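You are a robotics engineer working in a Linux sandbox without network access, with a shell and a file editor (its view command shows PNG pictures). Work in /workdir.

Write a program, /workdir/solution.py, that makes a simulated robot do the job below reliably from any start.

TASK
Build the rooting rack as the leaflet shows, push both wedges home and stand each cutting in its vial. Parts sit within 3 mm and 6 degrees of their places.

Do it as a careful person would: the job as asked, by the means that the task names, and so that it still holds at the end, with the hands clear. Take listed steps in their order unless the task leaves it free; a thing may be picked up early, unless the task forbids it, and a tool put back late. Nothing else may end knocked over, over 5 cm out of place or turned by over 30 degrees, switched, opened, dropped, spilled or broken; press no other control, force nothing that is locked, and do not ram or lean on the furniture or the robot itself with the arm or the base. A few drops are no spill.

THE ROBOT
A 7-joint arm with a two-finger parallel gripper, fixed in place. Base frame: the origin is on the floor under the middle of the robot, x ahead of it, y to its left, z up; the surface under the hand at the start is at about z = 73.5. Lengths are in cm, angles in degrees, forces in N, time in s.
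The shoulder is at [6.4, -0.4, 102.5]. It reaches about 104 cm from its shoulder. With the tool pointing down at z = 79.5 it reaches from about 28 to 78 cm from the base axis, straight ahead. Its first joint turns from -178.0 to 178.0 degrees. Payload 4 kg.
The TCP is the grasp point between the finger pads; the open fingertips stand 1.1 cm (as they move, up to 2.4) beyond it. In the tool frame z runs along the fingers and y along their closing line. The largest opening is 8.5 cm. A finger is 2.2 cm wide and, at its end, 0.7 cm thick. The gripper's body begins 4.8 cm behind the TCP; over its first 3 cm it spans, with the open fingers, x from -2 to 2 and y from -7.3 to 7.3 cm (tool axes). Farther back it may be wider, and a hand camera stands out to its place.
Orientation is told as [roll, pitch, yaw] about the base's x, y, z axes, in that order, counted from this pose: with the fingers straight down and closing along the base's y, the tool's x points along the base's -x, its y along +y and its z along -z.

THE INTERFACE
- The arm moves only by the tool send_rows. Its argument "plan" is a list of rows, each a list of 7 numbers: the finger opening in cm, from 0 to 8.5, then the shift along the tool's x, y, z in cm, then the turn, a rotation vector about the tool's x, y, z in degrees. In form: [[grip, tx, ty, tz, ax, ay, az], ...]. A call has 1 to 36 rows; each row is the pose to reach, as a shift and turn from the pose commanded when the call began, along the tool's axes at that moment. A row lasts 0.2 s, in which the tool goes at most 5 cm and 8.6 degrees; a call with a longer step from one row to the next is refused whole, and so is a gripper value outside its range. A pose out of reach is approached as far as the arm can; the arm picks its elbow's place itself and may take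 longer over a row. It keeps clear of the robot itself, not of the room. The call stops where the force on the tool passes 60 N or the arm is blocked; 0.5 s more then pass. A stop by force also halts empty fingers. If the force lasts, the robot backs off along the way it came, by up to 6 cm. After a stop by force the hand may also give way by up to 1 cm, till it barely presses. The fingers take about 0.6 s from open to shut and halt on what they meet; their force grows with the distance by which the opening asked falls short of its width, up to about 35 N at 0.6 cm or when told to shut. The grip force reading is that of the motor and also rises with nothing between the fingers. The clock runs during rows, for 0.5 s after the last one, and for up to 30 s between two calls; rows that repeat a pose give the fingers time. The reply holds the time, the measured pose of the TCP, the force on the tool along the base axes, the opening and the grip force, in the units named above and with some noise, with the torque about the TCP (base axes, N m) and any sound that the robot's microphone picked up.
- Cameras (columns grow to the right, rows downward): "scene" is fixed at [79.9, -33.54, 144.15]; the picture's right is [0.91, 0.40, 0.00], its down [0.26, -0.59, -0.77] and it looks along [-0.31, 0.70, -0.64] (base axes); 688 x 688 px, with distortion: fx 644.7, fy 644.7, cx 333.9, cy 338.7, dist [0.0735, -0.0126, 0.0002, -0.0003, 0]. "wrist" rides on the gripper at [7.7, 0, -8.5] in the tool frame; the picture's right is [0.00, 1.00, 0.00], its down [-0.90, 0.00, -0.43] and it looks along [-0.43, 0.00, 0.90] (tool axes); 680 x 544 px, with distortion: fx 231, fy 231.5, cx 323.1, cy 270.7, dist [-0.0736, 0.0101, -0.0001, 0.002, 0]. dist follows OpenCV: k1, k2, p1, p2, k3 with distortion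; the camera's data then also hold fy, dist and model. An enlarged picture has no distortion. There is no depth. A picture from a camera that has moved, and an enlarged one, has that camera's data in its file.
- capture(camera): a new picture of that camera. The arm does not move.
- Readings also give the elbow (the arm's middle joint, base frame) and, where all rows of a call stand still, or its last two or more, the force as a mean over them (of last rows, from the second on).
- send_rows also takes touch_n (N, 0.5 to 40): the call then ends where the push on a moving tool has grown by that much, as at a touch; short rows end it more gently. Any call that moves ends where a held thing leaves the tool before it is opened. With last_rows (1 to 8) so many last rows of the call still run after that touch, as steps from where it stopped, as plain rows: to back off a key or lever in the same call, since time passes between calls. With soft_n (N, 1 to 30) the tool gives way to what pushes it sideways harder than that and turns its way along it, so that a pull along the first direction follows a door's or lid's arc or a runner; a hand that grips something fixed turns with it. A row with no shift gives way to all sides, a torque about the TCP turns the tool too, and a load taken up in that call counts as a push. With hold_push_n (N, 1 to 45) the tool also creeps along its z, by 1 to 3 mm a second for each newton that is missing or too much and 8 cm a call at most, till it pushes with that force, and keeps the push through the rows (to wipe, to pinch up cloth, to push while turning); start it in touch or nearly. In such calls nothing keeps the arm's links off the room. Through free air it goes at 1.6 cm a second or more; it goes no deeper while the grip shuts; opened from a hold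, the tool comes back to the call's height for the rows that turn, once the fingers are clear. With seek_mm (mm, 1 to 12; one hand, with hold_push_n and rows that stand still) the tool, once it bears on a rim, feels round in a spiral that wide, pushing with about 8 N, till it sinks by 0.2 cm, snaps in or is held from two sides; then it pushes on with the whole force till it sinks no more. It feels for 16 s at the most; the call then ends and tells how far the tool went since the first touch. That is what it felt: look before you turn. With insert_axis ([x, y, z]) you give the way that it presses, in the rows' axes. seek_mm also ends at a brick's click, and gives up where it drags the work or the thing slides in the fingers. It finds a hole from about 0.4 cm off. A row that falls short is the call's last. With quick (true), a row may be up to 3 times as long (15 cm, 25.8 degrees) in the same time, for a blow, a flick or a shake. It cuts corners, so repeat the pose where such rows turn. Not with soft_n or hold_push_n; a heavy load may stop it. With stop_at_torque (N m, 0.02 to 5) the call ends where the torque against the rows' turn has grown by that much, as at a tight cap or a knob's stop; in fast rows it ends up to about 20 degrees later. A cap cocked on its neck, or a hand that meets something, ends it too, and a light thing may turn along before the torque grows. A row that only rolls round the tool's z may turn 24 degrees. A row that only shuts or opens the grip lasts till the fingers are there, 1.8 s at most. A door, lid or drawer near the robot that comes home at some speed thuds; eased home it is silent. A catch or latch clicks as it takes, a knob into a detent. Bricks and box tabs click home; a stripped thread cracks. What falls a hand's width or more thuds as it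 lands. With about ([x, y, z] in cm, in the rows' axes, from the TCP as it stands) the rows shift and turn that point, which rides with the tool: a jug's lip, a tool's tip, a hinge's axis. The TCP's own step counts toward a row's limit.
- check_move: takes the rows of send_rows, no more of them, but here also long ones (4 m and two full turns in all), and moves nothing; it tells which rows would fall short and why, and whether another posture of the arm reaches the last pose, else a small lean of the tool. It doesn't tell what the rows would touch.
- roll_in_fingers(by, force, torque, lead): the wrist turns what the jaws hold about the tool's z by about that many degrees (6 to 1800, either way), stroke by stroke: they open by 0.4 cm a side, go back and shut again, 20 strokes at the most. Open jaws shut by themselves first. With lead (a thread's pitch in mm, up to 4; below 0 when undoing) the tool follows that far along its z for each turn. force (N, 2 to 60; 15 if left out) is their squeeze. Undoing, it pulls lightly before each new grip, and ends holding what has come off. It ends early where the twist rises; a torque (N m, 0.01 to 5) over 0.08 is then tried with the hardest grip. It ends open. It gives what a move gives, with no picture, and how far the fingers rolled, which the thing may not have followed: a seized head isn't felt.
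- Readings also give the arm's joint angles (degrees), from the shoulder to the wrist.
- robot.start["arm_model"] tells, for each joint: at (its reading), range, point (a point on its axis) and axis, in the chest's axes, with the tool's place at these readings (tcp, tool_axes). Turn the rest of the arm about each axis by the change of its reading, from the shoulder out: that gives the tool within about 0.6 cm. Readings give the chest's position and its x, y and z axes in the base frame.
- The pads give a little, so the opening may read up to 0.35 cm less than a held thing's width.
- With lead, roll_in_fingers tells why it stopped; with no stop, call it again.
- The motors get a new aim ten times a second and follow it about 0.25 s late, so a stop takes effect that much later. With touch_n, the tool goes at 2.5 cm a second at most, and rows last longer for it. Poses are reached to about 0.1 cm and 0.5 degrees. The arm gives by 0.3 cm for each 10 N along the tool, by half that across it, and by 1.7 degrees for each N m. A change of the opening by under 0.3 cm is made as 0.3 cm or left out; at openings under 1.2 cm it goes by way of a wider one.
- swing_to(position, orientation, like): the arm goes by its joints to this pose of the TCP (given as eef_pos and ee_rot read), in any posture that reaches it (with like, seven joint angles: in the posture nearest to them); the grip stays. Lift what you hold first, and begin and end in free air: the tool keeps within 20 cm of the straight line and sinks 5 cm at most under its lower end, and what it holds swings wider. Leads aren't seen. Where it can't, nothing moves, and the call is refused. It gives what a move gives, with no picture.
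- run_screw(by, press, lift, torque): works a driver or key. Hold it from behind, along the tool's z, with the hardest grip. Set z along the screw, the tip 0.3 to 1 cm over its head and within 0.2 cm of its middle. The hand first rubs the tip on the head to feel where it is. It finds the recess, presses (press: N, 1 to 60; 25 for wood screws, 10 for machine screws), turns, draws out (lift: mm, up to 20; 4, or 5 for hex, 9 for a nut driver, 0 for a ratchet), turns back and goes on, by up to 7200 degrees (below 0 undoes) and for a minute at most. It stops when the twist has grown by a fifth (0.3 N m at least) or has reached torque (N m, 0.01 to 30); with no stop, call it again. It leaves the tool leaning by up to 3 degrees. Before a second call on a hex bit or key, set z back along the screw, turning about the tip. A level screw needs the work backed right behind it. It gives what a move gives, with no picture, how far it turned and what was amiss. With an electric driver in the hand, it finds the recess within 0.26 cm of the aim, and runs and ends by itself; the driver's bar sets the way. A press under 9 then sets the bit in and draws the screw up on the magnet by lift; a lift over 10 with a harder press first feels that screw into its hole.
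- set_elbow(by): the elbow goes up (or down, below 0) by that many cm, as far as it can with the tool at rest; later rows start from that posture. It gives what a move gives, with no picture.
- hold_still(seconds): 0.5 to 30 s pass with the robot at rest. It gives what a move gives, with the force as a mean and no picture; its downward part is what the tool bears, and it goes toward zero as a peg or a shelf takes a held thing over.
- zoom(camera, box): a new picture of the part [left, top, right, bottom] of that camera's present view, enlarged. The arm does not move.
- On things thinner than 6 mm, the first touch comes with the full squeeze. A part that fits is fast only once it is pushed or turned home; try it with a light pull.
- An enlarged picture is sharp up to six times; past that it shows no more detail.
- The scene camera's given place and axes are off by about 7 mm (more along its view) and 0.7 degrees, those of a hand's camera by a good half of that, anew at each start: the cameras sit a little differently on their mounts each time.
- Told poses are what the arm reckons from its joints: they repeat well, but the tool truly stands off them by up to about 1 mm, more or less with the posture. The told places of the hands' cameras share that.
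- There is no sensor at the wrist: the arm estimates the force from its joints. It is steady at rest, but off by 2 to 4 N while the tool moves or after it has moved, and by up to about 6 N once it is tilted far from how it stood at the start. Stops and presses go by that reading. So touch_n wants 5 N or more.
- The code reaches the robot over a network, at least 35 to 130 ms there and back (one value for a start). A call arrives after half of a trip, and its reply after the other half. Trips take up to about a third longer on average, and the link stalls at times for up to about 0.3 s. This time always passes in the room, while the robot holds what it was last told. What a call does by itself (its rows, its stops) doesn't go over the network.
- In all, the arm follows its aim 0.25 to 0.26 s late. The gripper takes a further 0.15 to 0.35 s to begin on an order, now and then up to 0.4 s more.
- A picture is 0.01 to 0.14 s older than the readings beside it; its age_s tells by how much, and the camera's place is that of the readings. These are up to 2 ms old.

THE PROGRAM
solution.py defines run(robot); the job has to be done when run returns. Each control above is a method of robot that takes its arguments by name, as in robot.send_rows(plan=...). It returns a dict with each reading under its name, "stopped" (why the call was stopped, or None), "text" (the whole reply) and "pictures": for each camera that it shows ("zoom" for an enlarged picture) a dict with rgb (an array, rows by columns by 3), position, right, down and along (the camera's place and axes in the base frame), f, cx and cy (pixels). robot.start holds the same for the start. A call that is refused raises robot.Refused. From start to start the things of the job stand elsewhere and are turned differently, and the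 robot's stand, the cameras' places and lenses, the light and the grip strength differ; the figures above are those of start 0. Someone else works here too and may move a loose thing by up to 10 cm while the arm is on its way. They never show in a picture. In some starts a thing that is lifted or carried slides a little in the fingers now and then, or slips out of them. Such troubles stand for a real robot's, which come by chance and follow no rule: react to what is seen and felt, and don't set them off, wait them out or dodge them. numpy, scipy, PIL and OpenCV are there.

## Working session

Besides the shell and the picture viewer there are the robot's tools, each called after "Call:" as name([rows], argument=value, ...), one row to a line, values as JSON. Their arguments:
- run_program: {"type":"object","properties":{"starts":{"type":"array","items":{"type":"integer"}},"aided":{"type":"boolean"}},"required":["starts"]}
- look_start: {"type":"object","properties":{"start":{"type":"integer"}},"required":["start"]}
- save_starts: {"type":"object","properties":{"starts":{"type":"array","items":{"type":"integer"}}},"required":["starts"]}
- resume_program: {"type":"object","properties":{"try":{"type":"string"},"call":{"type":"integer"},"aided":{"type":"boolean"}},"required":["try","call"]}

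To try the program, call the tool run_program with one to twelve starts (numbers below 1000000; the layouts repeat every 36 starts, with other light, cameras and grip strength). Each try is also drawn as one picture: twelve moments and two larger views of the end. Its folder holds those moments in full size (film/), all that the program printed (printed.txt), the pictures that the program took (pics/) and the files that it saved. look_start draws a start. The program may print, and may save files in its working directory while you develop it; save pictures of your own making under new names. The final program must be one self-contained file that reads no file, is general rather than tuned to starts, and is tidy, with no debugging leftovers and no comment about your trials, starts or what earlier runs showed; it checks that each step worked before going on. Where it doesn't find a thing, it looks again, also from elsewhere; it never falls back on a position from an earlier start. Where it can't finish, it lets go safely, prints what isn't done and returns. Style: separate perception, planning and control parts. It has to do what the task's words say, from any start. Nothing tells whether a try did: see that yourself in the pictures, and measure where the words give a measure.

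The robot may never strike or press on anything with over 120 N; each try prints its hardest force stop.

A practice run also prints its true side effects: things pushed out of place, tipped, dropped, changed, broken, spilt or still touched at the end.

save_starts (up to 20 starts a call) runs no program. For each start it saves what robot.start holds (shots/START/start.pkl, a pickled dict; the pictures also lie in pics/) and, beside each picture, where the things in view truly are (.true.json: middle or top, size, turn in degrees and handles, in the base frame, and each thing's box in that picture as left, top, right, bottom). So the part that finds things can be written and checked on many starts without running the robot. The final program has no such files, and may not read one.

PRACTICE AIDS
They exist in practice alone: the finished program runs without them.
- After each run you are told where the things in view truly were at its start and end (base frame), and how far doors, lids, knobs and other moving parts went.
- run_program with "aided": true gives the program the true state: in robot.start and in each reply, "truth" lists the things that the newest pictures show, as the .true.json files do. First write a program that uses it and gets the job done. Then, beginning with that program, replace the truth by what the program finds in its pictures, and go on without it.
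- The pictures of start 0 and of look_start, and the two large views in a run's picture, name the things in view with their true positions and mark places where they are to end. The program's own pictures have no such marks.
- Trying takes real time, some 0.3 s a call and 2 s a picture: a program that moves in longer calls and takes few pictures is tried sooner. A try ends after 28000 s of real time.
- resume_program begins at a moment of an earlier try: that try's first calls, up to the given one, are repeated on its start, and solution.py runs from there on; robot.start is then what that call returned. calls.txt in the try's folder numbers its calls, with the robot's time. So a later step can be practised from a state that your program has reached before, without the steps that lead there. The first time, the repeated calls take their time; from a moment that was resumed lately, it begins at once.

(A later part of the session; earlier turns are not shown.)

```bash
cd /workdir && cat src/40_control.py src/50_scout.py
```

```text
# ==================================================================================================
# Control
# ==================================================================================================

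class Setback(Exception):
    """A step did not work out; the job looks again and retries."""


class Hindered(Setback):
    """The hand could not get to where it was meant to go."""


class GiveUp(Exception):
    """The job cannot be finished."""


class Arm:
    """Moves the hand and takes pictures, all in the board frame."""

    def __init__(self, robot):
        self.robot, self.reading, self.opening = robot, robot.start, 8.5
        self.hold = None    # "firm" or "light" while something is carried
        self.mount_errors = {"wrist": np.eye(4), "scene": np.eye(4)}
        self.told_aim, self.readings = told_tool(robot.start), 1
        self.set_board(np.eye(4))

    def set_board(self, board):
        start = self.robot.start
        chest = rigid(np.transpose(start["chest axes"]), start["chest position"])
        self.board, self.kinematics = board, Kinematics(start["arm_model"], inv(board) @ chest)

    @property
    def tool(self):
        return inv(self.board) @ told_tool(self.reading)

    @property
    def aim(self):
        """The pose last commanded, from which the next rows count."""
        return inv(self.board) @ self.told_aim

    @property
    def joints(self):
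        return np.array(self.reading["joint angles"])

    @property
    def width(self):
        return self.reading["grip_width"]

    @property
    def feels_something(self):
        return self.width > 0.15 and self.reading["grasp_force"] > 0.35

    def locate(self, view):
        return view.locate(self.board, self.mount_errors[view.name])

    def view(self, picture, camera):
        return self.locate(View(picture, camera, self.reading))

    def look(self, camera="wrist"):
        return self.view(self.robot.capture(camera=camera)["pictures"][camera], camera)

    def zoom(self, view, points):
        """An enlarged picture of the part of the present view in which the points lie."""
        uv = np.clip(view.project(points), 0, view.size)
        low, high = uv.min(0), uv.max(0)
        half = np.clip((0.55 * (high - low) / view.size).max(), 0.085, 0.5) * view.size
        middle = np.clip((low + high) / 2, half, view.size - half)
        bounds = [int(edge) for edge in (*(middle - half), *(middle + half))]
        picture = self.robot.zoom(camera=view.name, box=bounds)["pictures"]["zoom"]
        return self.view(picture, view.name)

    def note(self, reading, expected, may_touch=False):
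        """Takes in a reading; tells whether the move ended at a touch."""
        self.reading, stopped = reading, reading["stopped"]
        lag = untwist(inv(expected) @ told_tool(reading))  # poses scatter, so the aim is averaged
        self.readings = 1 if norm(lag[:3]) > 0.2 or norm(lag[3:]) > 1 else min(self.readings + 1, 6)
        self.told_aim = expected @ twist(lag / self.readings)
        if self.hold == "firm" and not self.feels_something:
            raise Setback("it slipped out of the fingers")
        if stopped and not may_touch:
            raise Hindered(f"the arm was {stopped}")
        return bool(stopped)

    def send(self, steps, **options):
        plan = [[float(self.opening), *map(float, step)] for step in steps]
        reading = self.robot.send_rows(plan=plan, **options)
        return self.note(reading, self.told_aim @ twist(steps[-1]),
                         may_touch="touch_n" in options or not np.any(steps))

    def trace(self, poses, stride=4.0, **options):
        """Takes the tool through closely spaced poses; tells whether it ended at a touch."""
        poses = list(poses)
        while poses:
            origin, steps = inv(self.aim), [np.zeros(6)]
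            while poses and len(steps) < 30 and norm(steps[-1][3:]) < 130:
                step = untwist(origin @ poses.pop(0))
                change = step - steps[-1]
                count = int(max(norm(change[:3]) / stride, norm(change[3:]) / 8.2)) + 1
                steps += list(np.linspace(steps[-1], step, count + 1)[1:])
            if self.send(steps[1:], **options):
                return True
        return False

    def glide(self, goal, stride=2.0, **options):
        """Moves in a straight line."""
        start = self.aim
        step = untwist(inv(start) @ goal)
        count = int(max(norm(step[:3]) / stride, norm(step[3:]) / 5)) + 1
        return self.trace([start @ twist(step * (k + 1) / count) for k in range(count)], **options)

    def grip(self, opening):
        self.opening, self.hold = opening, None
        self.send([np.zeros(6)] * 2)

    def grip_gently(self, width):
        """Shuts on a soft thing by one least step from just clear of it.

        Jaws that go on from a touch, or that are held well short of their aim, bite hard.
        """
        for clear in width + np.array([0.045] * 5 + [0.0, -0.08]):
            self.grip(width + 0.6)
            self.grip(clear + 0.045)
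            if self.width > clear:
                self.grip(min(self.width, self.opening) - 0.2)
                if self.reading["grasp_force"] > 0.8:
                    return

    def swing(self, posture, splits=3):
        """Goes by the joints, in halves where the whole way is refused."""
        told = self.board @ self.kinematics.forward(posture[None])[0][0]
        angles = Rotation.from_matrix(told[:3, :3] @ FINGERS_DOWN).as_euler("xyz", degrees=True)
        try:
            self.note(self.robot.swing_to(position=told[:3, 3].tolist(), like=posture.tolist(),
                                          orientation=angles.tolist()), told)
        except self.robot.Refused:
            if np.abs(posture - self.joints).max() < 30 or not splits:
                self.trace(self.kinematics.forward(between(self.joints, posture))[0])
            else:
                self.swing((self.joints + posture) / 2, splits - 1)
                self.swing(posture, splits - 1)

    def travel(self, posture, points, solids):
        """Takes the arm to a posture, keeping the points (tool frame) clear of the solids."""
        route = plan_route(self.kinematics, self.joints, posture, points, solids)
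        if route is None:
            raise Hindered("no free way for the arm")
        for stage in route:
            change = np.abs(stage - self.joints)
            if change[[0, 2, 4, 6]].max() > 20:
                self.swing(stage)
            elif change.max() > 0.5:
                self.trace(self.kinematics.forward(between(self.joints, stage))[0])


# ==================================================================================================
# Perception with the arm's help: keeping track of the bench
# ==================================================================================================

# Where the hand stands, to which side of it the camera is, and how far the fingers lean.
SURVEY = [((20, -11, 22), 180, 12), ((-8, -11, 23), 180, 20), ((-39, -9, 22), 180, 5),
          ((-30, -8, 22), 90, -10), ((0, -5, 22), 90, -62), ((0, -8, 22), 90, -10),
          ((31, -8, 20), 90, -10), ((38, -9, 20), 0, 5), ((8, -11, 23), 0, 20),
          ((-22, -9, 22), 0, 12)]
FAR_SIDE = [((x, 8, 22), 90, -25) for x in span(34)]
UNSEEN_LEAFLET = box(span(50), (0, 40), (-1, 0)).moved(shift(0, 10, 0) @ LEAFLET_LEAN)


class Scout:
    """Takes pictures and brings the bench up to date with them."""

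    def __init__(self, arm, bench):
        self.arm, self.bench, self.searches = arm, bench, 0
        self.elusive = set()    # parts that seemed gone, and turned out not to be

    def tour(self, stops, solids):
        """Wrist views from those of the stops that the arm can get to."""
        arm, views = self.arm, []
        arm.grip(8.5)
        skin = hand_skin(arm.opening)
        for stop in stops if arm.joints[6] > 0 else stops[::-1]:
            with suppress(Hindered):
                arm.travel(lookout(arm.kinematics, leaning(*stop), skin, solids), skin, solids)
                views.append(arm.look())
        return views

    def get_bearings(self):
        """Locates the board and calibrates both cameras; gives the wrist views that did it."""
        arm = self.arm
        pictures = arm.robot.start["pictures"]
        views = [arm.view(picture, camera) for camera, picture in pictures.items()]
        for _ in range(3):
            arm.set_board(np.eye(4))
            arm.set_board(guess_board([arm.locate(view) for view in views]))
            afar = self.sight([shift(x, -7, 0)[:3, 3] + span(np.array([13, 12, 0]))
                               for x in (-24, 0, 24)], "scene")
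            tour = self.tour(SURVEY, [BLANKET.swollen(2.0), UNSEEN_LEAFLET])
            board, _ = fit_pose(tour, LANDMARKS, np.eye(4), (1.2, 1.2, 0.4, 0, 0, 1.2))
            arm.set_board(arm.board @ board)
            board, mount, support = calibrate([arm.locate(view) for view in tour])
            if support > 0.6:
                arm.set_board(arm.board @ board)
                arm.mount_errors.update(wrist=mount, scene=scene_mount([*map(arm.locate, afar)]))
                return [*map(arm.locate, tour)]
            views += [*tour, afar[0]]
        raise GiveUp("the work board was not found")

    def survey(self):
        """Finds board, leaflet and parts; gives the order of the cuttings on the leaflet."""
        bench, views = self.bench, self.get_bearings()
        bench.reference = board_colour(views)
        bench.leaflet, _ = find_leaflet(views, bench.reference)
        self.find_lost(views)
        for distance in (0, 4, -4):
            order = read_leaflet(views, bench.leaflet)
            if order:
                return order
            x, y, _ = bench.leaflet[:3, 3]
            views += self.tour([((x + distance, y - 12, 17), 90, -55)], bench.obstacles())
        raise GiveUp("the leaflet could not be read")

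    def find_lost(self, views):
        """Looks in the views for every part whose whereabouts are unknown."""
        bench = self.bench
        finder = Finder(views, bench.reference, bench.hiders())
        finder.discount("glass", moved(LEAFLET.solids, bench.leaflet))
        for part in bench.parts:
            finder.discount(part.kind.colours[0][0], part.solids)
        behind_leaflet = box(span(22), (-1, 40), (-2, 30)).moved(
            frame(bench.leaflet[:3, 3], Z, bench.leaflet[:3, 0]))
        for part in bench.lost():
            hiders = bench.hiders()
            solids = [behind_leaflet, *OFF_TABLE, *hiders,
                      *(solid for other in bench.parts for solid in other.solids)]
            pose, sure = best_fit([finder.find(part.kind, solids, hiders),
                                   *(finder.near(part.kind, hint, hiders) for hint in part.hints)])
            if sure > 0.25:
                self.note_found(part, pose)
                finder.discount(part.kind.colours[0][0], part.solids)

    def note_found(self, part, pose):
        """A part that turns up just where it was keeps what is known about it."""
        for way in [pose, pose @ END_FOR_END] if part.kind is VIALS else [pose]:
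            if part.hints and gap(way, part.hints[0])[0] < 0.6:
                part.pose = way
                return self.elusive.add(part)
        part.pose, part.evidence = pose, 0.02 if abs(pose[2, 2]) < 0.5 else 1.0

    def review(self, views, parts):
        """Checks that loose parts still show where they were; tells whether all do."""
        for part in parts:
            if colour_share(views, part, self.bench.reference, self.bench.hiders(part)) < 0.1:
                part.lose()
        return all(part.pose is not None for part in parts)

    def search(self, is_repeat):
        """Looks over the table again, each time from other places, and farther after a failure."""
        self.searches += 1
        aside = 3 * heading(137 * self.searches) + self.searches % 3 * Z
        stops = [stop for stop in SURVEY if stop[2] > -45] + (FAR_SIDE if is_repeat else [])
        views = self.tour([(place + aside, *stance) for place, *stance in stops],
                          self.bench.obstacles())
        self.review(views, self.bench.known())
        self.find_lost(views)

    def sight(self, regions, camera="wrist"):
        """A wide view, and an enlarged one of each set of points."""
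        wide = self.arm.look(camera)
        return [wide, *(self.arm.zoom(wide, points) for points in regions)]

    def check_around(self, view, part):
        """Makes sure that nothing near the hand has been moved, maybe into its way."""
        near = [other for other in self.bench.known() if other not in {part, *self.elusive}
                and norm((other.points.mean(0) - self.arm.tool[:3, 3])[:2]) < 20]
        if not self.review([view], near):
            raise Setback("something close by is not where it was")

    def bears_out(self, views, part, pose, support):
        """Whether edges and colour agree, as far as they are in view, that the part is there."""
        if part in self.elusive:
            return not support < 0.22
        bench = self.bench
        share = colour_share(views, Part(part.kind, pose), bench.reference, bench.hiders(part))
        return not (support < 0.33 or share < 0.1)

    def mouth_known(self, views, part, pose):
        """The pose, but end for end if more has spoken for that in a vial that was found lying."""
        if part.kind is VIALS and part.evidence < 0.5:
            part.evidence += right_way_round(views, pose, self.bench.hiders(part))
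            if part.evidence < 0:
                pose, part.evidence = pose @ END_FOR_END, -part.evidence
        return pose

    def confirm(self, part):
        """Takes a close look at a loose part and corrects its pose; gives the wide view."""
        views, hiders = self.sight([part.points]), self.bench.hiders(part)
        pose, support = best_fit(settle_pose(views, part.kind, part.pose, reach, yaw, hiders)
                                 for reach, yaw in ((0.3, 4), (0.1, 1), (1.0, 12)))
        pose = self.mouth_known(views[1:], part, pose)
        distance, angle = gap(pose, part.pose)
        if not self.bears_out(views, part, pose, support):
            part.lose()
            raise Setback(f"the {part.kind.name} is not where it was")
        part.pose = pose
        if distance > 1.0 or angle > 15:
            raise Setback(f"the {part.kind.name} lies otherwise than it seemed")
        return views[0]

    def in_hand(self, views, move):
        """How the tool stands to the part between its fingers; None if that cannot be made out."""
        tool, part = self.arm.tool, move.part
        squash = self.arm.width / move.width if part.kind.is_soft else 1
        flattened = tool @ np.diag([1, squash, 1, 1])
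        pose, support = held_pose(views, part.kind.shape, flattened @ inv(move.grasp),
                                  tool @ shift(1.3 * Z), self.bench.hiders(part))
        if support < (0.15 if part in self.elusive else 0.26):
            return None
        return twist(untwist(inv(self.mouth_known(views[1:], part, pose)) @ flattened))

    def follow_rack(self, views, about, load):
        """Corrects the pose of the rack, which stands loose, if it has clearly shifted."""
        bench = self.bench
        by, support = best_fit(
            fit_pose(views, bench.rack_top(), np.eye(4), (reach, reach, 0, 0, 0, yaw),
                     bench.hiders() + load, about) for reach, yaw in ((0.15, 0.4), (0.8, 3)))
        distance, angle = gap(about, by @ about)
        if support > 0.35 and (distance > 0.2 or angle > 0.5):
            bench.move_rack(by)

    def at_rack(self, seat, part, pose):
        """Views of a part at a seat from both cameras, each trued to the rack as it shows there."""
        bench, middle = self.bench, self.bench.base @ seat.pose
        load = [solid.swollen(0.1) for solid in moved(part.kind.shape.opaque, pose)]
        regions = [apply(middle, mouth + span(np.full(3, 3.5))) for mouth in seat.mouths]
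        views = self.sight(regions) + self.sight(regions, "scene")[1:]
        self.follow_rack(views, middle, load)
        for view in views:
            across = frame(middle[:3, 3], np.mean(regions, (0, 1)) - view.eye, view.camera[:3, 0])
            seen, support = fit_pose([view], bench.rack_top(), np.eye(4), (0.1, 0.1, 0, 0, 0, 0),
                                     bench.hiders() + load, across)
            if support > 0.35:
                view.camera = inv(seen) @ view.camera
        return views

    def check_seated(self, seat, part, place):
        """Measures a part that should be at a place on the base."""
        bench = self.bench
        views = self.at_rack(seat, part, bench.base @ place)
        spread = np.array([0.08, 0.08, 0.08, 0.6, 0.6, 0.6 if part.kind.turns else 0])

        def fit(pose, scale, **search):
            return fit_pose(views, part.kind.shape, pose, scale * spread, bench.hiders(part),
                            **search)

        fits = [fit(bench.base @ place, scale, trust=100) for scale in (1, 7)]
        if part.kind is SLATES:  # it can come to rest on an end of its slot
            fits.append(fit(fit(bench.base @ place, 7, trust=5, guesses=400)[0], 1, trust=100))
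        part.pose, support = best_fit(fits)
        if not self.bears_out(views, part, part.pose, support):
            part.lose()
        if part.pose is None or not seat.takes(bench.base, part.pose):
            raise Setback(f"the {part.kind.name} does not sit in its place")
```

```bash
cd /workdir && cat src/12_kinds.py src/24_finding.py
```

```text
@dataclass
class Pinch:
    """A place on a part where two opposite faces can be gripped."""
    centre: tuple
    across: np.ndarray
    width: float
    depths: tuple       # how far past the centre the fingertips may reach, best first
    cost: float = 0.0


@dataclass(eq=False)
class Kind:
    """A sort of part: its shape, its colours, how it comes to rest and where it can be held."""
    name: str
    shape: Shape
    colours: list       # (colour, the solids of that colour)
    rests: list         # poses on level ground, up to a shift and a turn about the vertical
    pinches: list
    turns: int = 1      # so many turns about its own z axis look alike; 0 for any
    slack: tuple = 0, 0  # how far it strays from such a rest: height, tilt
    is_soft: bool = False


def lying(axis, angle, height):
    return shift(0, 0, height) @ turn(axis, angle)


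def all_round(z, width, depths, cost=0.0):
    return [Pinch((0, 0, z), heading(angle), width, depths, cost) for angle in range(0, 180, 15)]


CHEEKS = Kind("cheek", CHEEK, [("wood", CHEEK.solids)], [lying(Y, 90, 0.6)],
              [Pinch((0, 0, 6.4), X, 1.2, (1.2,)), Pinch((0, 0, 7.8), Y, 3.2, (1.3, 0.5), 1.0),
               Pinch((0, 0, 5.0), Y, 5.4, (1.0, 0.3, -0.2), 1.5)], 2)
SLATES = Kind("slate", SLATE, [("slate", [SLATE.solids[0].swollen(0.2)])],
              [lying(X, -90, 0.25), lying(X, 90, 0.25)],
              [Pinch((x, 0, 3.0), Y, 0.5, (1.1,), 0.3 * abs(x)) for x in (0, -2, 2)])
RAILS = Kind("top rail", RAIL, [("wood", RAIL.solids)], [np.eye(4)],
             [Pinch((x, 0, 0.5), Y, 5.0, (0.9, 0.3), 0.4 * abs(x)) for x in (0, -2, 2)], 2)
WEDGES = Kind("wedge", WEDGE, [("walnut", WEDGE.solids)],
              [np.eye(4), lying(X, 90, 0.6), lying(X, -90, 0.6), lying(Y, -90, 2.2)],
              [Pinch((-1.75, 0, 1.2), Y, 1.2, (0.8, 0.4, 0.0)),
               *(Pinch((x, 0, 0.6), Y, 1.2, (0.3, 0.0), 2.0) for x in (-1, 0, 1, 1.8)),
               Pinch((0, 0, 0.6), X, 4.4, (0.35, 0.2), 3.0),
               Pinch((-1.3, 0, 1), Z, 2.0, (0.2, -0.42), 2.0),
               Pinch((-1.0, 0, 1), Z, 2.0, (0.2, -0.2), 2.0)])
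VIALS = Kind("vial", VIAL, [("glass", VIAL.solids)], [np.eye(4), lying(X, 90, VIAL_RADIUS)],
             [*all_round(9.8, 2.8, (1.1, 0.5)), *all_round(6.5, 2.8, (1.0, 0.5), 2.0),
              *all_round(2.6, 2.8, (0.8,), 4.0)], 0)
CUTTINGS = {
    colour: Kind(f"{colour} cutting", CUTTING, [(colour, LEAF_FAN), ("wood", CORK)],
                 [lying(X, 96, 1.55)],
                 all_round(1.3, 2.9, (0.7, 0.4))
                 + [Pinch((x, 0, 0.2), Z, 2.45, (-0.35,), 3.0 + abs(x)) for x in (0, -0.5, 0.5)],
                 0, (0.15, 8), True)
    for colour in ("purple", "green", "red", "yellow")}


@dataclass(eq=False)
class Part:
    kind: Kind
    pose: np.ndarray = None     # None while its whereabouts are unknown
    fitted: bool = False        # whether it is in its place in the rack
    hints: tuple = ()           # poses near which it may be, while it is lost
    evidence: float = 0.0       # how much speaks for it lying this way round and not the other

    def lose(self):
        self.pose, self.hints = None, (self.pose,)

    @property
    def solids(self):
        return [] if self.pose is None else moved(self.kind.shape.solids, self.pose)

    @property
    def hiders(self):
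        return [] if self.pose is None else moved(self.kind.shape.opaque, self.pose)

    @property
    def points(self):
        return apply(self.pose, self.kind.shape.skin)


@dataclass
class Seat:
    """A place in the rack."""
    name: str
    kind: Kind
    pose: np.ndarray
    entry: np.ndarray           # from where the part is let go back to where it starts to go in
    mouths: list                # the points to watch as it goes in, in the part's frame
    short: tuple = 0, 0, 0      # from its place to where it is let go, if it is pressed home after
    part: Part = None           # the part that sits in it

    def poses(self, base):
        count = self.kind.turns or 24
        return np.array([base @ self.pose @ turn(Z, 360 * k / count) for k in range(count)])

    def goals(self, base):
        return self.poses(base @ shift(self.short))

    def miss(self, base, pose):
        """How far the middle of a part at this pose is from its place, and how far it is turned."""
        middle = self.kind.shape.skin.mean(0) * Z
        distance = norm(apply(pose, middle) - apply(base @ self.pose, middle))
        if self.kind.turns:
            return distance, min(gap(goal, pose)[1] for goal in self.poses(base))
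        return distance, angle_between(pose[:3, 2], Z)

    def takes(self, base, pose):
        distance, angle = self.miss(base, pose)
        return distance < 0.35 + 1.35 * norm(self.short) and angle < 6


def rack_seats(leaf_order):
    """The rack's places in the leaflet's order."""
    sides = (("left", -1), ("right", 1))
    return [
        *(Seat(f"{name} cheek", CHEEKS, shift(side * MORTISE_X, 0, BASE_TOP), 1.15 * Z, [2 * Z])
          for name, side in sides),
        Seat("slate", SLATES, shift(0, SLOT_Y, SOCKET_FLOOR), (BASE_TOP - SOCKET_FLOOR) * Z,
             [2 * Z]),
        Seat("top rail", RAILS, shift(0, 0, RAIL_SEAT), 2.75 * Z,
             [x * X + 2 * Z for x in span(MORTISE_X)]),
        *(Seat(f"{name} wedge", WEDGES, shift(side * 14.0, 0, RAIL_TOP) @ turn(Z, 90 + 90 * side),
               0.9 * side * X, [-X], 1.7 * side * X) for name, side in sides),
        *(Seat(f"vial {k + 1}", VIALS, shift(x, 0, SOCKET_FLOOR), (RAIL_TOP - SOCKET_FLOOR) * Z,
               [11 * Z]) for k, x in enumerate(SOCKETS_X)),
        *(Seat(f"{colour} cutting", CUTTINGS[colour], shift(x, 0, SOCKET_FLOOR + VIAL_LENGTH),
               4.8 * Z, [Z]) for colour, x in zip(leaf_order, SOCKETS_X))]


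ABOVE_VIALS = 12.5  # the height at which the hand passes over everything loose
BLANKET = box(span(70), (-70, 32), (-5, ABOVE_VIALS - 2.8))
OFF_TABLE = [box(span(70), (-60, -26.2), span(30)), box((52, 70), span(60), span(30)),
             box((-70, -52), span(60), span(30))]


class Bench:
    """What is known of the things on the table."""

    GROUND = [box(BOARD_X, BOARD_Y, (-3, 0)), box(span(70), (-25, 70), (-5, TABLE_Z))]
    FENCE = [box(span(5), (-30, 70), (-5, 90)).moved(shift(x, 0, 0)) for x in span(74)]

    def __init__(self):
        self.base, self.leaflet, self.reference = np.eye(4), None, None
        self.parts = [*(Part(CHEEKS, rest) for rest in CHEEK_RESTS), Part(SLATES, SLATE_REST),
                      Part(RAILS, RAIL_REST), *map(Part, [WEDGES] * 2 + [VIALS] * 4),
                      *map(Part, CUTTINGS.values())]

    def of(self, kinds):
        return [part for part in self.parts if not kinds or part.kind in kinds]

    def loose(self, *kinds):
        return [part for part in self.of(kinds) if not part.fitted]

    def known(self, *kinds):
        return [part for part in self.loose(*kinds) if part.pose is not None]

    def fitted(self, *kinds):
        return [part for part in self.of(kinds) if part.fitted]

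    def lost(self):
        """The parts to look for, the plainest to see first."""
        return sorted((part for part in self.parts if part.pose is None),
                      key=lambda part: (part.kind is VIALS, part.kind is WEDGES))

    def accept(self, seat, part):
        part.pose = min(seat.poses(self.base), key=lambda pose: gap(pose, part.pose)[1])
        part.fitted, seat.part = True, part

    def rack(self, *without):
        return [*moved(BASE.solids, self.base),
                *(solid for part in self.fitted() if part not in without for solid in part.solids)]

    def rack_top(self):
        """The parts into which the next part goes, as one shape."""
        pieces = [(part.kind.shape, part.pose) for part in self.fitted(CHEEKS, RAILS, VIALS)]
        pieces += [] if self.fitted(RAILS) else [(BASE, self.base)]
        return Shape(np.vstack([apply(pose, shape.edges) for shape, pose in pieces]),
                     [solid for shape, pose in pieces for solid in moved(shape.opaque, pose)])

    def move_rack(self, by):
        self.base = by @ self.base
        for part in self.fitted():
            part.pose = by @ part.pose

    def clutter(self, *without):
        """Everything else that stands about; glass, which topples, gets a wider berth."""
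        return [*self.FENCE, *FIXTURES.solids, *moved(LEAFLET.solids, self.leaflet),
                *(solid.swollen(0.4 * (part.kind is VIALS)) for part in self.loose()
                  if part not in without for solid in part.solids)]

    def solids(self, *without):
        return [*self.GROUND, *self.rack(*without), *self.clutter(*without)]

    def obstacles(self, *without):
        """What a travelling hand avoids; loose things may have been moved to anywhere."""
        return [BLANKET, *self.solids(*without)]

    def hiders(self, *without):
        return [*moved(BASE.solids, self.base), *FIXTURES.solids,
                *(solid for part in self.parts if part not in without for solid in part.hiders)]


# ==================================================================================================
# Perception: finding loose parts
# ==================================================================================================

# Ranges of log(green / red), log(blue / green) and log(brightness), all relative to the board.
PALETTE = {"purple": ((-0.8, -0.08), (0.24, 2), (-2, 1)),
           "green": ((0.22, 2), (-2, -0.12), (-2, 1)),
           "red": ((-3, -0.52), (-0.2, 1), (-2, 1)),
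           "yellow": ((-0.16, 0.12), (-3, -0.42), (-1, 1)),
           "wood": ((-0.42, -0.14), (-0.6, -0.13), (-0.8, 1)),
           "walnut": ((-0.45, -0.12), (-0.17, 0.18), (-2, -0.12)),
           "slate": ((-0.14, 0.04), (0.06, 0.26), (-2, -0.2))}
BOARD_TILES = [box((x - 0.2, x + 11.2), (y - 0.2, y + 11), (-0.1, 0))
               for x in range(*BOARD_X, 11) for y in np.linspace(*BOARD_Y, 3, endpoint=False)]
LEVELS, CELL = (0.4, 1.0, 1.6, 4.0, 7.0, 10.0), 0.4


def board_colour(views):
    ground = ground_grid(BOARD_X, BOARD_Y, 0, 1.5).reshape(-1, 3)
    return np.median(np.vstack([sample(view.rgb, view.project(ground))[
        view.shows(ground, LANDMARKS.solids)] for view in views]), 0)


def colour_map(view, colour, reference):
    """How much each pixel is of the colour, from 0 to 1."""
    smooth = cv2.GaussianBlur(view.rgb, (0, 0), 0.7)
    light = np.log((smooth + 4) / (reference + 4), dtype=np.float32)
    hues = light[..., 1] - light[..., 0], light[..., 2] - light[..., 1], light.max(2)
    if colour == "glass":  # a streak that is greener than what lies behind it
        behind = cv2.morphologyEx(hues[0], cv2.MORPH_OPEN, np.ones((51, 51)))
        board = view.silhouette(BOARD_TILES) > view.silhouette([BASE.solids[0].swollen(-0.1)])
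        behind[board] = np.maximum(behind[board], 0)
        return np.clip((hues[0] - behind - 0.03) / 0.05, 0, 1) * (hues[0] < 0.3) * (hues[1] > -0.2)
    inside = [np.minimum(hue - low, high - hue) for hue, (low, high) in zip(hues, PALETTE[colour])]
    share = np.clip(0.5 + np.min(inside, 0) / 0.06, 0, 1)
    return np.maximum(share, hues[2] < -1.1) if colour == "walnut" else share  # black in the shade


def ground_height(points):
    return np.where(box(BOARD_X, BOARD_Y, span(99)).distance(points) < 0, 0.0, TABLE_Z)


class Finder:
    """Finds parts in several views: their colours vote for places, their edges settle the pose."""

    def __init__(self, views, reference, hiders):
        self.views, self.reference = views, reference
        self.tall = [solid for solid in hiders if solid.pose[2, 3] > 2]
        self.ground = ground_grid((-56, 56), (-28, 36), 0, CELL)
        self.ground[..., 2] = ground_height(self.ground)
        self.maps, self.sights, self.layers = {}, {}, {}

    def colour_maps(self, colour):
        if colour not in self.maps:
            self.maps[colour] = [colour_map(view, colour, self.reference) for view in self.views]
        return self.maps[colour]

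    def layer(self, colour, level):
        """For each place at a height over the ground, the share of views that show the colour."""
        points = self.ground + level * Z
        if level not in self.sights:
            self.sights[level] = [
                (view.project(points),
                 view.shows(points, self.tall) * np.maximum(0, unit(view.eye - points)[..., 2]))
                for view in self.views]
        if (colour, level) not in self.layers:
            pixels, weights = zip(*self.sights[level])
            votes = sum(weight * sample(image, uv)
                        for image, uv, weight in zip(self.colour_maps(colour), pixels, weights))
            self.layers[colour, level] = np.float32(votes / (sum(weights) + 0.2))
        return self.layers[colour, level]

    def votes(self, kind, rest, taken):
        """How well the colours agree with the kind resting like this, at each place."""
        reach = CELL * np.ceil((np.abs(apply(rest, kind.shape.skin)[:, :2]).max() + 1.5) / CELL)
        patch, shares = ground_grid(span(reach), span(reach), 0, CELL), []
        for colour, solids in kind.colours:
            depth = np.stack([distance_from(moved(solids, rest), patch + z * Z) for z in LEVELS])
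            inside = depth < 0
            around = (depth > 0.4) & (depth < 1.2) & inside.any((1, 2), keepdims=True)
            kernels = np.float32(inside / inside.sum() - 0.7 * around / around.sum())
            shares.append(sum(cv2.filter2D(self.layer(colour, z) * ~taken(z), -1, kernel)
                              for z, kernel in zip(LEVELS, kernels) if kernel.any()))
        return np.prod(np.maximum(shares, 0), 0) ** (1 / len(shares))

    def guesses(self, kind, solids):
        """The poses with most votes, in room that the solids leave free."""
        @lru_cache
        def taken(level):
            points = (self.ground + level * Z).reshape(-1, 1, 3)
            return clearance(points, solids, 0.3).reshape(self.ground.shape[:2]) < 0.2

        best = []
        for rest in kind.rests:
            found, alike = [], kind.turns == 0 and rest[2, 2] > 0.9
            for yaw in [0] if alike else range(0, 360, 12):
                votes = self.votes(kind, turn(Z, yaw) @ rest, taken)
                for _ in range(5 if alike else 1):
                    at = np.unravel_index(np.argmax(votes), votes.shape)
                    found.append((votes[at], shift(self.ground[at]) @ turn(Z, yaw) @ rest))
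                    votes[norm(self.ground - self.ground[at], axis=2) < 1.2] = 0
            best += sorted(found, key=lambda guess: -guess[0])[:12 // len(kind.rests)]
        around = 1.2 * np.array([X, -X, Y, -Y])  # at the board's edge, it may rest on either level
        return [(votes, shift((height - ground_height(pose[:3, 3])) * Z) @ pose)
                for votes, pose in best if votes > 0.06
                for height in set(ground_height(pose[:3, 3] + around))]

    def find(self, kind, solids, hiders):
        """The likeliest pose of one more part of the kind, and how sure that is."""
        best = None, 0.0
        for votes, pose in self.guesses(kind, solids):
            pose, support = settle_pose(self.views, kind, pose, 0.35, 6, hiders)
            if support * votes ** 0.25 > best[1]:
                best = pose, support * votes ** 0.25
        return best

    def near(self, kind, pose, hiders):
        """The same for a part that may be close to a given pose, resting or not."""
        spread = 0.3, 0.3, 0.3, 4, 4, 4 if kind.turns else 0
        pose, support = fit_pose(self.views, kind.shape, pose, spread, hiders)
        share = colour_share(self.views, Part(kind, pose), self.reference, hiders)
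        return pose, support * (0.6 if share < 0.1 else 1)

    def discount(self, colour, solids):
        """Keeps what is known to be there from voting for something else."""
        for view, image in zip(self.views, self.colour_maps(colour)):
            image[view.silhouette([solid.swollen(0.2) for solid in solids]) > 0] *= 0.3
        self.layers = {key: layer for key, layer in self.layers.items() if key[0] != colour}


def settle_pose(views, kind, pose, reach, yaw, hiders):
    """Fits a resting part that is expected within a reach and a yaw of the given pose."""
    (height, tilt), axis = kind.slack, pose[:3, 2]
    upright = abs(axis[2]) > 0.9
    axes = frame((pose @ kind.shape.solids[0].pose)[:3, 3], Z, pose[:3, 0] if upright else axis)
    spread = np.array([reach, reach, height, tilt, tilt, yaw], float)
    if kind.turns == 0:
        spread[5 if upright else 3] = 0
    pose, support = fit_pose(views, kind.shape, pose, spread, hiders, axes, guesses=40)
    body = apply(pose, kind.shape.solids[0].skin(0.3))
    sunk = ground_height(body.mean(0)) - body[:, 2].min()
    if height and sunk > 0.05:  # a single camera judges distance poorly
        spread[2] = 0
        return fit_pose(views, kind.shape, shift(sunk * Z) @ pose, spread, hiders, axes, guesses=40)
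    return pose, support


def right_way_round(views, pose, hiders):
    """How much better the ends of a vial fit than they would the other way round."""
    spread = 0.08, 0.08, 0.15, 0.4, 0.4, 0
    as_is, reversed_ = (fit_pose(views, VIAL_ENDS, way, spread, hiders, way @ shift(5.5 * Z))[1]
                        for way in (pose, pose @ END_FOR_END))
    return np.nan_to_num(as_is - reversed_)


def held_pose(views, shape, expected, pads, hiders):
    """Fits a gripped part, which may have slid along the pads and swung between them."""
    def fit(pose, reach, swing, **search):
        return fit_pose(views, shape, pose, (reach, 0.1, reach, 0.3, swing, 0.3), hiders, pads,
                        **search)

    def refined(pose):
        pose, support = fit(pose, 0.12, 1, trust=100)
        count = sum(len(visible_pieces(view, shape, pose, hiders)) for view in views)
        return np.nan_to_num(support - 0.28) * count, support, pose

    def bar(*rivals):  # the less plausible a pose, the more it has to show
        return 3 + 1.25 * max(0, *(rival[0] for rival in rivals))

    still, eased = refined(expected), refined(fit(expected, 0.25, 3, trust=30)[0])
    best, needed = eased if eased[0] > bar(still) else still, bar(still, eased)
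    for swing, slide, aside in itertools.product((0, -15, 15, -30, 30, -48, 48), (0, 0.8, 1.6),
                                                 (0, -0.7, 0.7)):
        if swing and (aside or best[1] > 0.62):
            continue
        start = pads @ shift(aside, 0, slide) @ turn(Y, swing) @ inv(pads) @ expected
        other = refined(fit(start, 0.5, 8, trust=15, guesses=300)[0])
        away = norm(apply(other[2], shape.skin) - apply(expected, shape.skin), axis=1).max()
        slid = (other[2] @ inv(expected) @ pads - pads)[:3, 3]  # things slide downwards
        astray = max(0, norm(slid[:2]) - 0.3) + max(0, slid[2] - 0.15)
        merit = other[0] - gap(other[2], expected)[1] / 8 - 8 * astray
        if merit > needed and away > 0.3:
            best, needed = other, merit
    return best[2], best[1]


def colour_share(views, part, reference, hiders):
    """How much of the place where a part should be shows its colour; NaN if that is out of view."""
    colour, solids = part.kind.colours[0]
    core = np.vstack([solid.swollen(-0.5 * solid.half).skin(0.4) for solid in solids])
    points = apply(part.pose, core)
    shares = np.concatenate([sample(colour_map(view, colour, reference), view.project(points))[
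        view.shows(points, hiders)] for view in views])
    return shares.mean() if len(shares) > 0.6 * len(points) else np.nan
```

```bash
cd /workdir && cat dev/t_plan2.py dev/log.py dev/st.py; cat dev/lg; ls runs | tail -20
```

```text
from t_plan import *
class A2(Arm):
    q=None; w=8.5
    joints=property(lambda s:s.q); width=property(lambda s:s.w)
    def travel(s,posture,points,solids):
        t=time.time(); r=plan_route(s.kinematics,s.q,posture,points,solids); t=time.time()-t
        if r is not None and (len(r)>3 or t>2): s.out.append(f'(r{len(r)} {t:.0f}s)')
        if r is None: s.out.append('**NOWAY**'); s.bad=(s.q,posture,points,solids); BAD.append((s.kinematics,*s.bad))
        s.q=posture
BAD=[]
def sim(s,verbose=True):
    arm,bench=scene(s); arm.__class__=A2; P=Planner(arm,bench); H=Hand(arm,bench,None,P); out=arm.out=[]; t0=time.time(); K=arm.kinematics
    arm.q=lookout(K,leaning(*SURVEY[-1]),hand_skin(8.5),[BLANKET])
    def up(tool,q): arm.q=H.over(tool,K.follow(tool[None],q[None])[0][0])[1]
    for seat in rack_seats(list(CUTTINGS)):
        for k in range(8):
            m=P.next_move(seat)
            if m is None: out.append(f'**{seat.name} FAIL**'); break
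            if isinstance(m,Nudge):
                arm.w=0; H.go_over(shift(3.5*Z)@m.part.pose@m.tool,m.posture)
                out.append(f'<nudge {m.part.kind.name[:3]} {m.stroke[:2].round(1)}>'); m.part.pose=m.goal; continue
            arm.w=m.width+PLAY; H.go_over(shift(3.5*Z)@m.part.pose@m.grasp,m.pick)
            d=f'{tilt(m.part.pose@m.grasp)}/{tilt(m.goal@m.grasp)}'+('v' if (m.goal@m.grasp)[2,0]<-0.6 else '')
            if verbose or not m.seat: out.append(f'{seat.name.split()[-1][:2]}{d}' if m.seat else f'[{m.part.kind.name[:3]} {m.width}]')
            if m.cost>8: out.append(f'!{m.part.kind.name[:3]}{m.cost:.0f}')
            H.move=m; arm.w=m.width; up(m.part.pose@m.grasp,m.pick); m.part.pose=None
            H.go_over(shift(m.seat.entry+Z if m.seat else 0*Z)@m.goal@m.grasp,m.place)
            H.move=None; arm.w=m.width+PLAY; up(m.goal@m.grasp@shift(0,0,-3),m.place)
            m.part.pose=m.goal
            if m.seat and seat.kind is WEDGES:
                pl=P.pressing(seat,m.part); out.append(f'p{tilt(pl[0])}' if pl else '**NOPRESS**')
                if pl: arm.w=6.0; H.go_over(*pl)
            if m.seat: bench.accept(seat,m.part); break
        else: out.append(f'**{seat.name} LOOP**')
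    print(s,' '.join(out),round(time.time()-t0),flush=True)
if __name__=='__main__':
    for s in map(int,sys.argv[1:]): sim(s,bool(os.environ.get('V')))
    for K,q0,q1,pts,sol in BAD[:4]:
        po=K.forward(np.array([q0,q1]))[0]; print(q0.round(),q1.round(),po[:,:3,3],po[:,:3,2],clearance(carried(po,pts),sol,3.0),arm_clearance(K,np.array([q0,q1]),sol))


# ---- development logging (not part of the final program) ----
import pickle, time, traceback, sys, copy
np.set_printoptions(suppress=True, linewidth=200, precision=2)
_LOG = open('log.txt', 'w'); _T0 = time.time(); _S = dict(n=0, job=None, truth=None); _FITS = []
def log(*a):
    print(f"#{_S['n']}", *a, file=_LOG, flush=True)
class _Spy:
    def __init__(self, robot): self._r = robot; self.start = robot.start; self.Refused = robot.Refused
    def __getattr__(self, name):
        f = getattr(self._r, name)
        def call(**k):
            try: r = f(**k)
            except self.Refused as e:
                log('REFUSED', name, str(e)[:150]); raise
            _S['n'] += 1
            for p in r.get('pictures', {}).values(): p['call'] = _S['n']; _S.setdefault('pics', []).append(_S['n'])
            if 'truth' in r and r.get('pictures'): _S['truth'] = r['truth']
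            if 'eef_pos' in r:
                arm = _S['job'].arm; T = inv(arm.board) @ told_tool(r)
                snd = [l[:80] for l in r['text'].replace('heard: \n','heard: ').split('\n') if 'sound' in l or 'heard' in l]
                log(f"  {name[:5]} n{len(k.get('plan', []))}", {a: b for a, b in k.items() if a not in ('plan', 'position', 'orientation', 'like')} or '', f"t{r['t']:.0f}", T[:3, 3], 'F', np.round(arm.board[:3, :3].T @ r['force'], 1), 'g', r['grip_width'], r['grasp_force'], (r['stopped'] or '')[:70], *snd)
            return r
        return call
_vi = View.__init__
def _view_init(self, picture, *a):
    _vi(self, picture, *a); self.call = picture.get('call', 0)
View.__init__ = _view_init
def _light(v):
    w = copy.copy(v); w.rgb = None; return w.__dict__
_fp = fit_pose
_NAMES = {id(globals()[n]): n for n in 'BASE CHEEK SLATE RAIL WEDGE VIAL CUTTING LEAFLET LANDMARKS'.split()}
def fit_pose(views, shape, pose, spread, hiders=(), axes=None, **k):
    out, s = _fp(views, shape, pose, spread, hiders, axes, **k)
    chain = [sys._getframe(i).f_code.co_name for i in (1, 2, 3, 4, 5)]
    if 'find' not in chain and 'held_pose' not in chain:
        A = pose if axes is None else axes
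        who = next(c for c in chain if c not in ('settle_pose', '<listcomp>', '<genexpr>', 'best_fit', '<lambda>', 'fit'))
        log(' fit', who, _NAMES.get(id(shape), 'rack'), [v.call for v in views][:4], untwist(inv(A) @ out @ inv(pose) @ A), f's{s:.2f}', 'at', out[:3, 3])
        _FITS.append(dict(who=who, shape=_NAMES.get(id(shape)) or shape.edges, views=[_light(v) for v in views], pose=pose, spread=spread, hiders=[(h.pose, h.half, h.is_round) for h in hiders], axes=axes, out=out, s=s, k=k))
    return out, s
_hp = held_pose
def held_pose(views, shape, pose, A, hiders):
    out, s = _hp(views, shape, pose, A, hiders)
    log(' held', _NAMES.get(id(shape)), [v.call for v in views][:4], untwist(inv(A) @ out @ inv(pose) @ A), f's{s:.2f}', 'at', out[:3, 3])
    _FITS.append(dict(who='in_hand', shape=_NAMES.get(id(shape)), views=[_light(v) for v in views], pose=pose, spread=None, hiders=[(h.pose, h.half, h.is_round) for h in hiders], axes=A, out=out, s=s, k={}))
    return out, s
_ff = Finder.find
def _find(self, kind, *a):
    p, s = _ff(self, kind, *a); log(' found', kind.name, None if p is None else (p[:3, 3], p[:3, 2]), round(s, 2)); return p, s
Finder.find = _find
_nm = Planner.next_move
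def _next(self, seat):
    m = _nm(self, seat)
    if isinstance(m, Nudge): log('PLAN nudge', m.part.kind.name, m.part.pose[:3, 3], m.stroke); return m
    f = m and bool(m.seat); tl = lambda T: round(angle_between(T[:3, 2], -Z))
    log('PLAN', seat.name, m and (m.part.kind.name, m.part.pose[:3, 3], '>', m.goal[:3, 3], f, m.width, tl(m.part.pose @ m.grasp), tl(m.goal @ m.grasp), round(m.cost, 1)))
    return m
Planner.next_move = _next
_st = Job.step
def _step(self, seat):
    b = self.bench
    if not self.hand.move: pickle.dump(dict(n=_S['n'], start={k: v for k, v in self.arm.robot.start.items() if k != 'pictures'}, board=self.arm.board, mount=self.arm.mount_errors, opening=self.arm.opening,
                     base=b.base, leaflet=b.leaflet, reference=b.reference, parts=[(p.pose, p.fitted) for p in b.parts], order=[s.name.split()[0] for s in self.seats[-4:]],
                     seats=[b.parts.index(s.part) if s.part else None for s in self.seats]), open(f"state{_S['n']}.pkl", 'wb'))
    log('STEP', seat.name, 'real', round(time.time() - _T0))
    return _st(self, seat)
Job.step = _step
_cs = colour_share
def colour_share(views, part, *a):
    r = _cs(views, part, *a); log(' share', sys._getframe(1).f_code.co_name, part.kind.name, round(float(r), 2)); return r
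_se = Scout.check_seated
def _seated(self, seat, part, place):
    try: _se(self, seat, part, place)
    finally: log('SEATED', seat.name, part.pose is not None and np.array(seat.miss(self.bench.base, part.pose)))
Scout.check_seated = _seated
def restore(robot, path):
    d = pickle.load(open(path, 'rb')); now = robot.start
    robot.start = d['start']
    job = _S['job'] = Job(robot); arm, b = job.arm, job.bench
    arm.reading, arm.mount_errors, arm.opening = now, d['mount'] if isinstance(d['mount'], dict) else dict(wrist=d['mount'], scene=np.eye(4)), d['opening']; arm.set_board(d['board'])
    b.base = d.get('base', np.eye(4))
    b.leaflet, b.reference = d['leaflet'], d['reference']
    for p, (pose, fitted) in zip(b.parts, d['parts']): p.pose, p.fitted = pose, fitted
    job.seats = rack_seats(d['order'])
    for s, k in zip(job.seats, d['seats']): s.part = None if k is None else b.parts[k]
    _S['n'] = d['n']; arm.told_aim = told_tool(now)
    return job
def main(robot):
    job = _S['job'] = Job(robot); job.run()
_print = print
def print(*a, **k):
    _print(*a, **k)
    if 'file' not in k: log('PRINT', *a)
def run(robot):
    try: main(_Spy(robot))
    except Exception: print(traceback.format_exc()[-900:])
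    pickle.dump(_FITS, open('fits.pkl', 'wb')); pickle.dump(_S.get('pics', []), open('piccalls.pkl', 'wb'))
    print('calls', _S['n'], 'real', round(time.time() - _T0), 't', _S['job'].arm.reading['t'])

def resume(robot, path):
    job = restore(robot, path)
    job.scout.survey = lambda: None; seats = job.seats; globals()['rack_seats'] = lambda o: seats; fl = job.fill
    job.fill = lambda seat: seat.part or fl(seat); job.run()
from common import *
def state(path):
    d=pickle.load(open(path,'rb')); r=R(); r.start=d['start']; job=Job(r); arm,b=job.arm,job.bench
    arm.mount_errors=d['mount']; arm.set_board(d['board']); b.base=d['base']; b.leaflet,b.reference=d['leaflet'],d['reference']
    for p,(pose,fitted) in zip(b.parts,d['parts']): p.pose,p.fitted=pose,fitted
    job.seats=rack_seats(d['order'])
    for s,k in zip(job.seats,d['seats']): s.part=None if k is None else b.parts[k]
    return job
def tilt(T): return round(angle_between(T[:3,2],-Z))
#!/bin/bash
# lg RUN from to [all]
awk -v a=$2 -v b=$3 '{n=substr($1,2)+0; if(n>=a&&n<=b)print}' /workdir/runs/$1/log.txt | if [ -z "$4" ]; then grep -v " fit follow_rack\| fit at_rack\| share \|STEP"; else cat; fi | sed 's/np.float64//g; s/array//g; s/  */ /g' | cut -c1-170
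053_start0
053_start1
053_start15
053_start19
053_start23
053_start24
053_start25
053_start9
054_start110
054_start147
054_start184
054_start221
054_start24
054_start259
054_start298
054_start335
054_start372
054_start416
054_start453
054_start474
```

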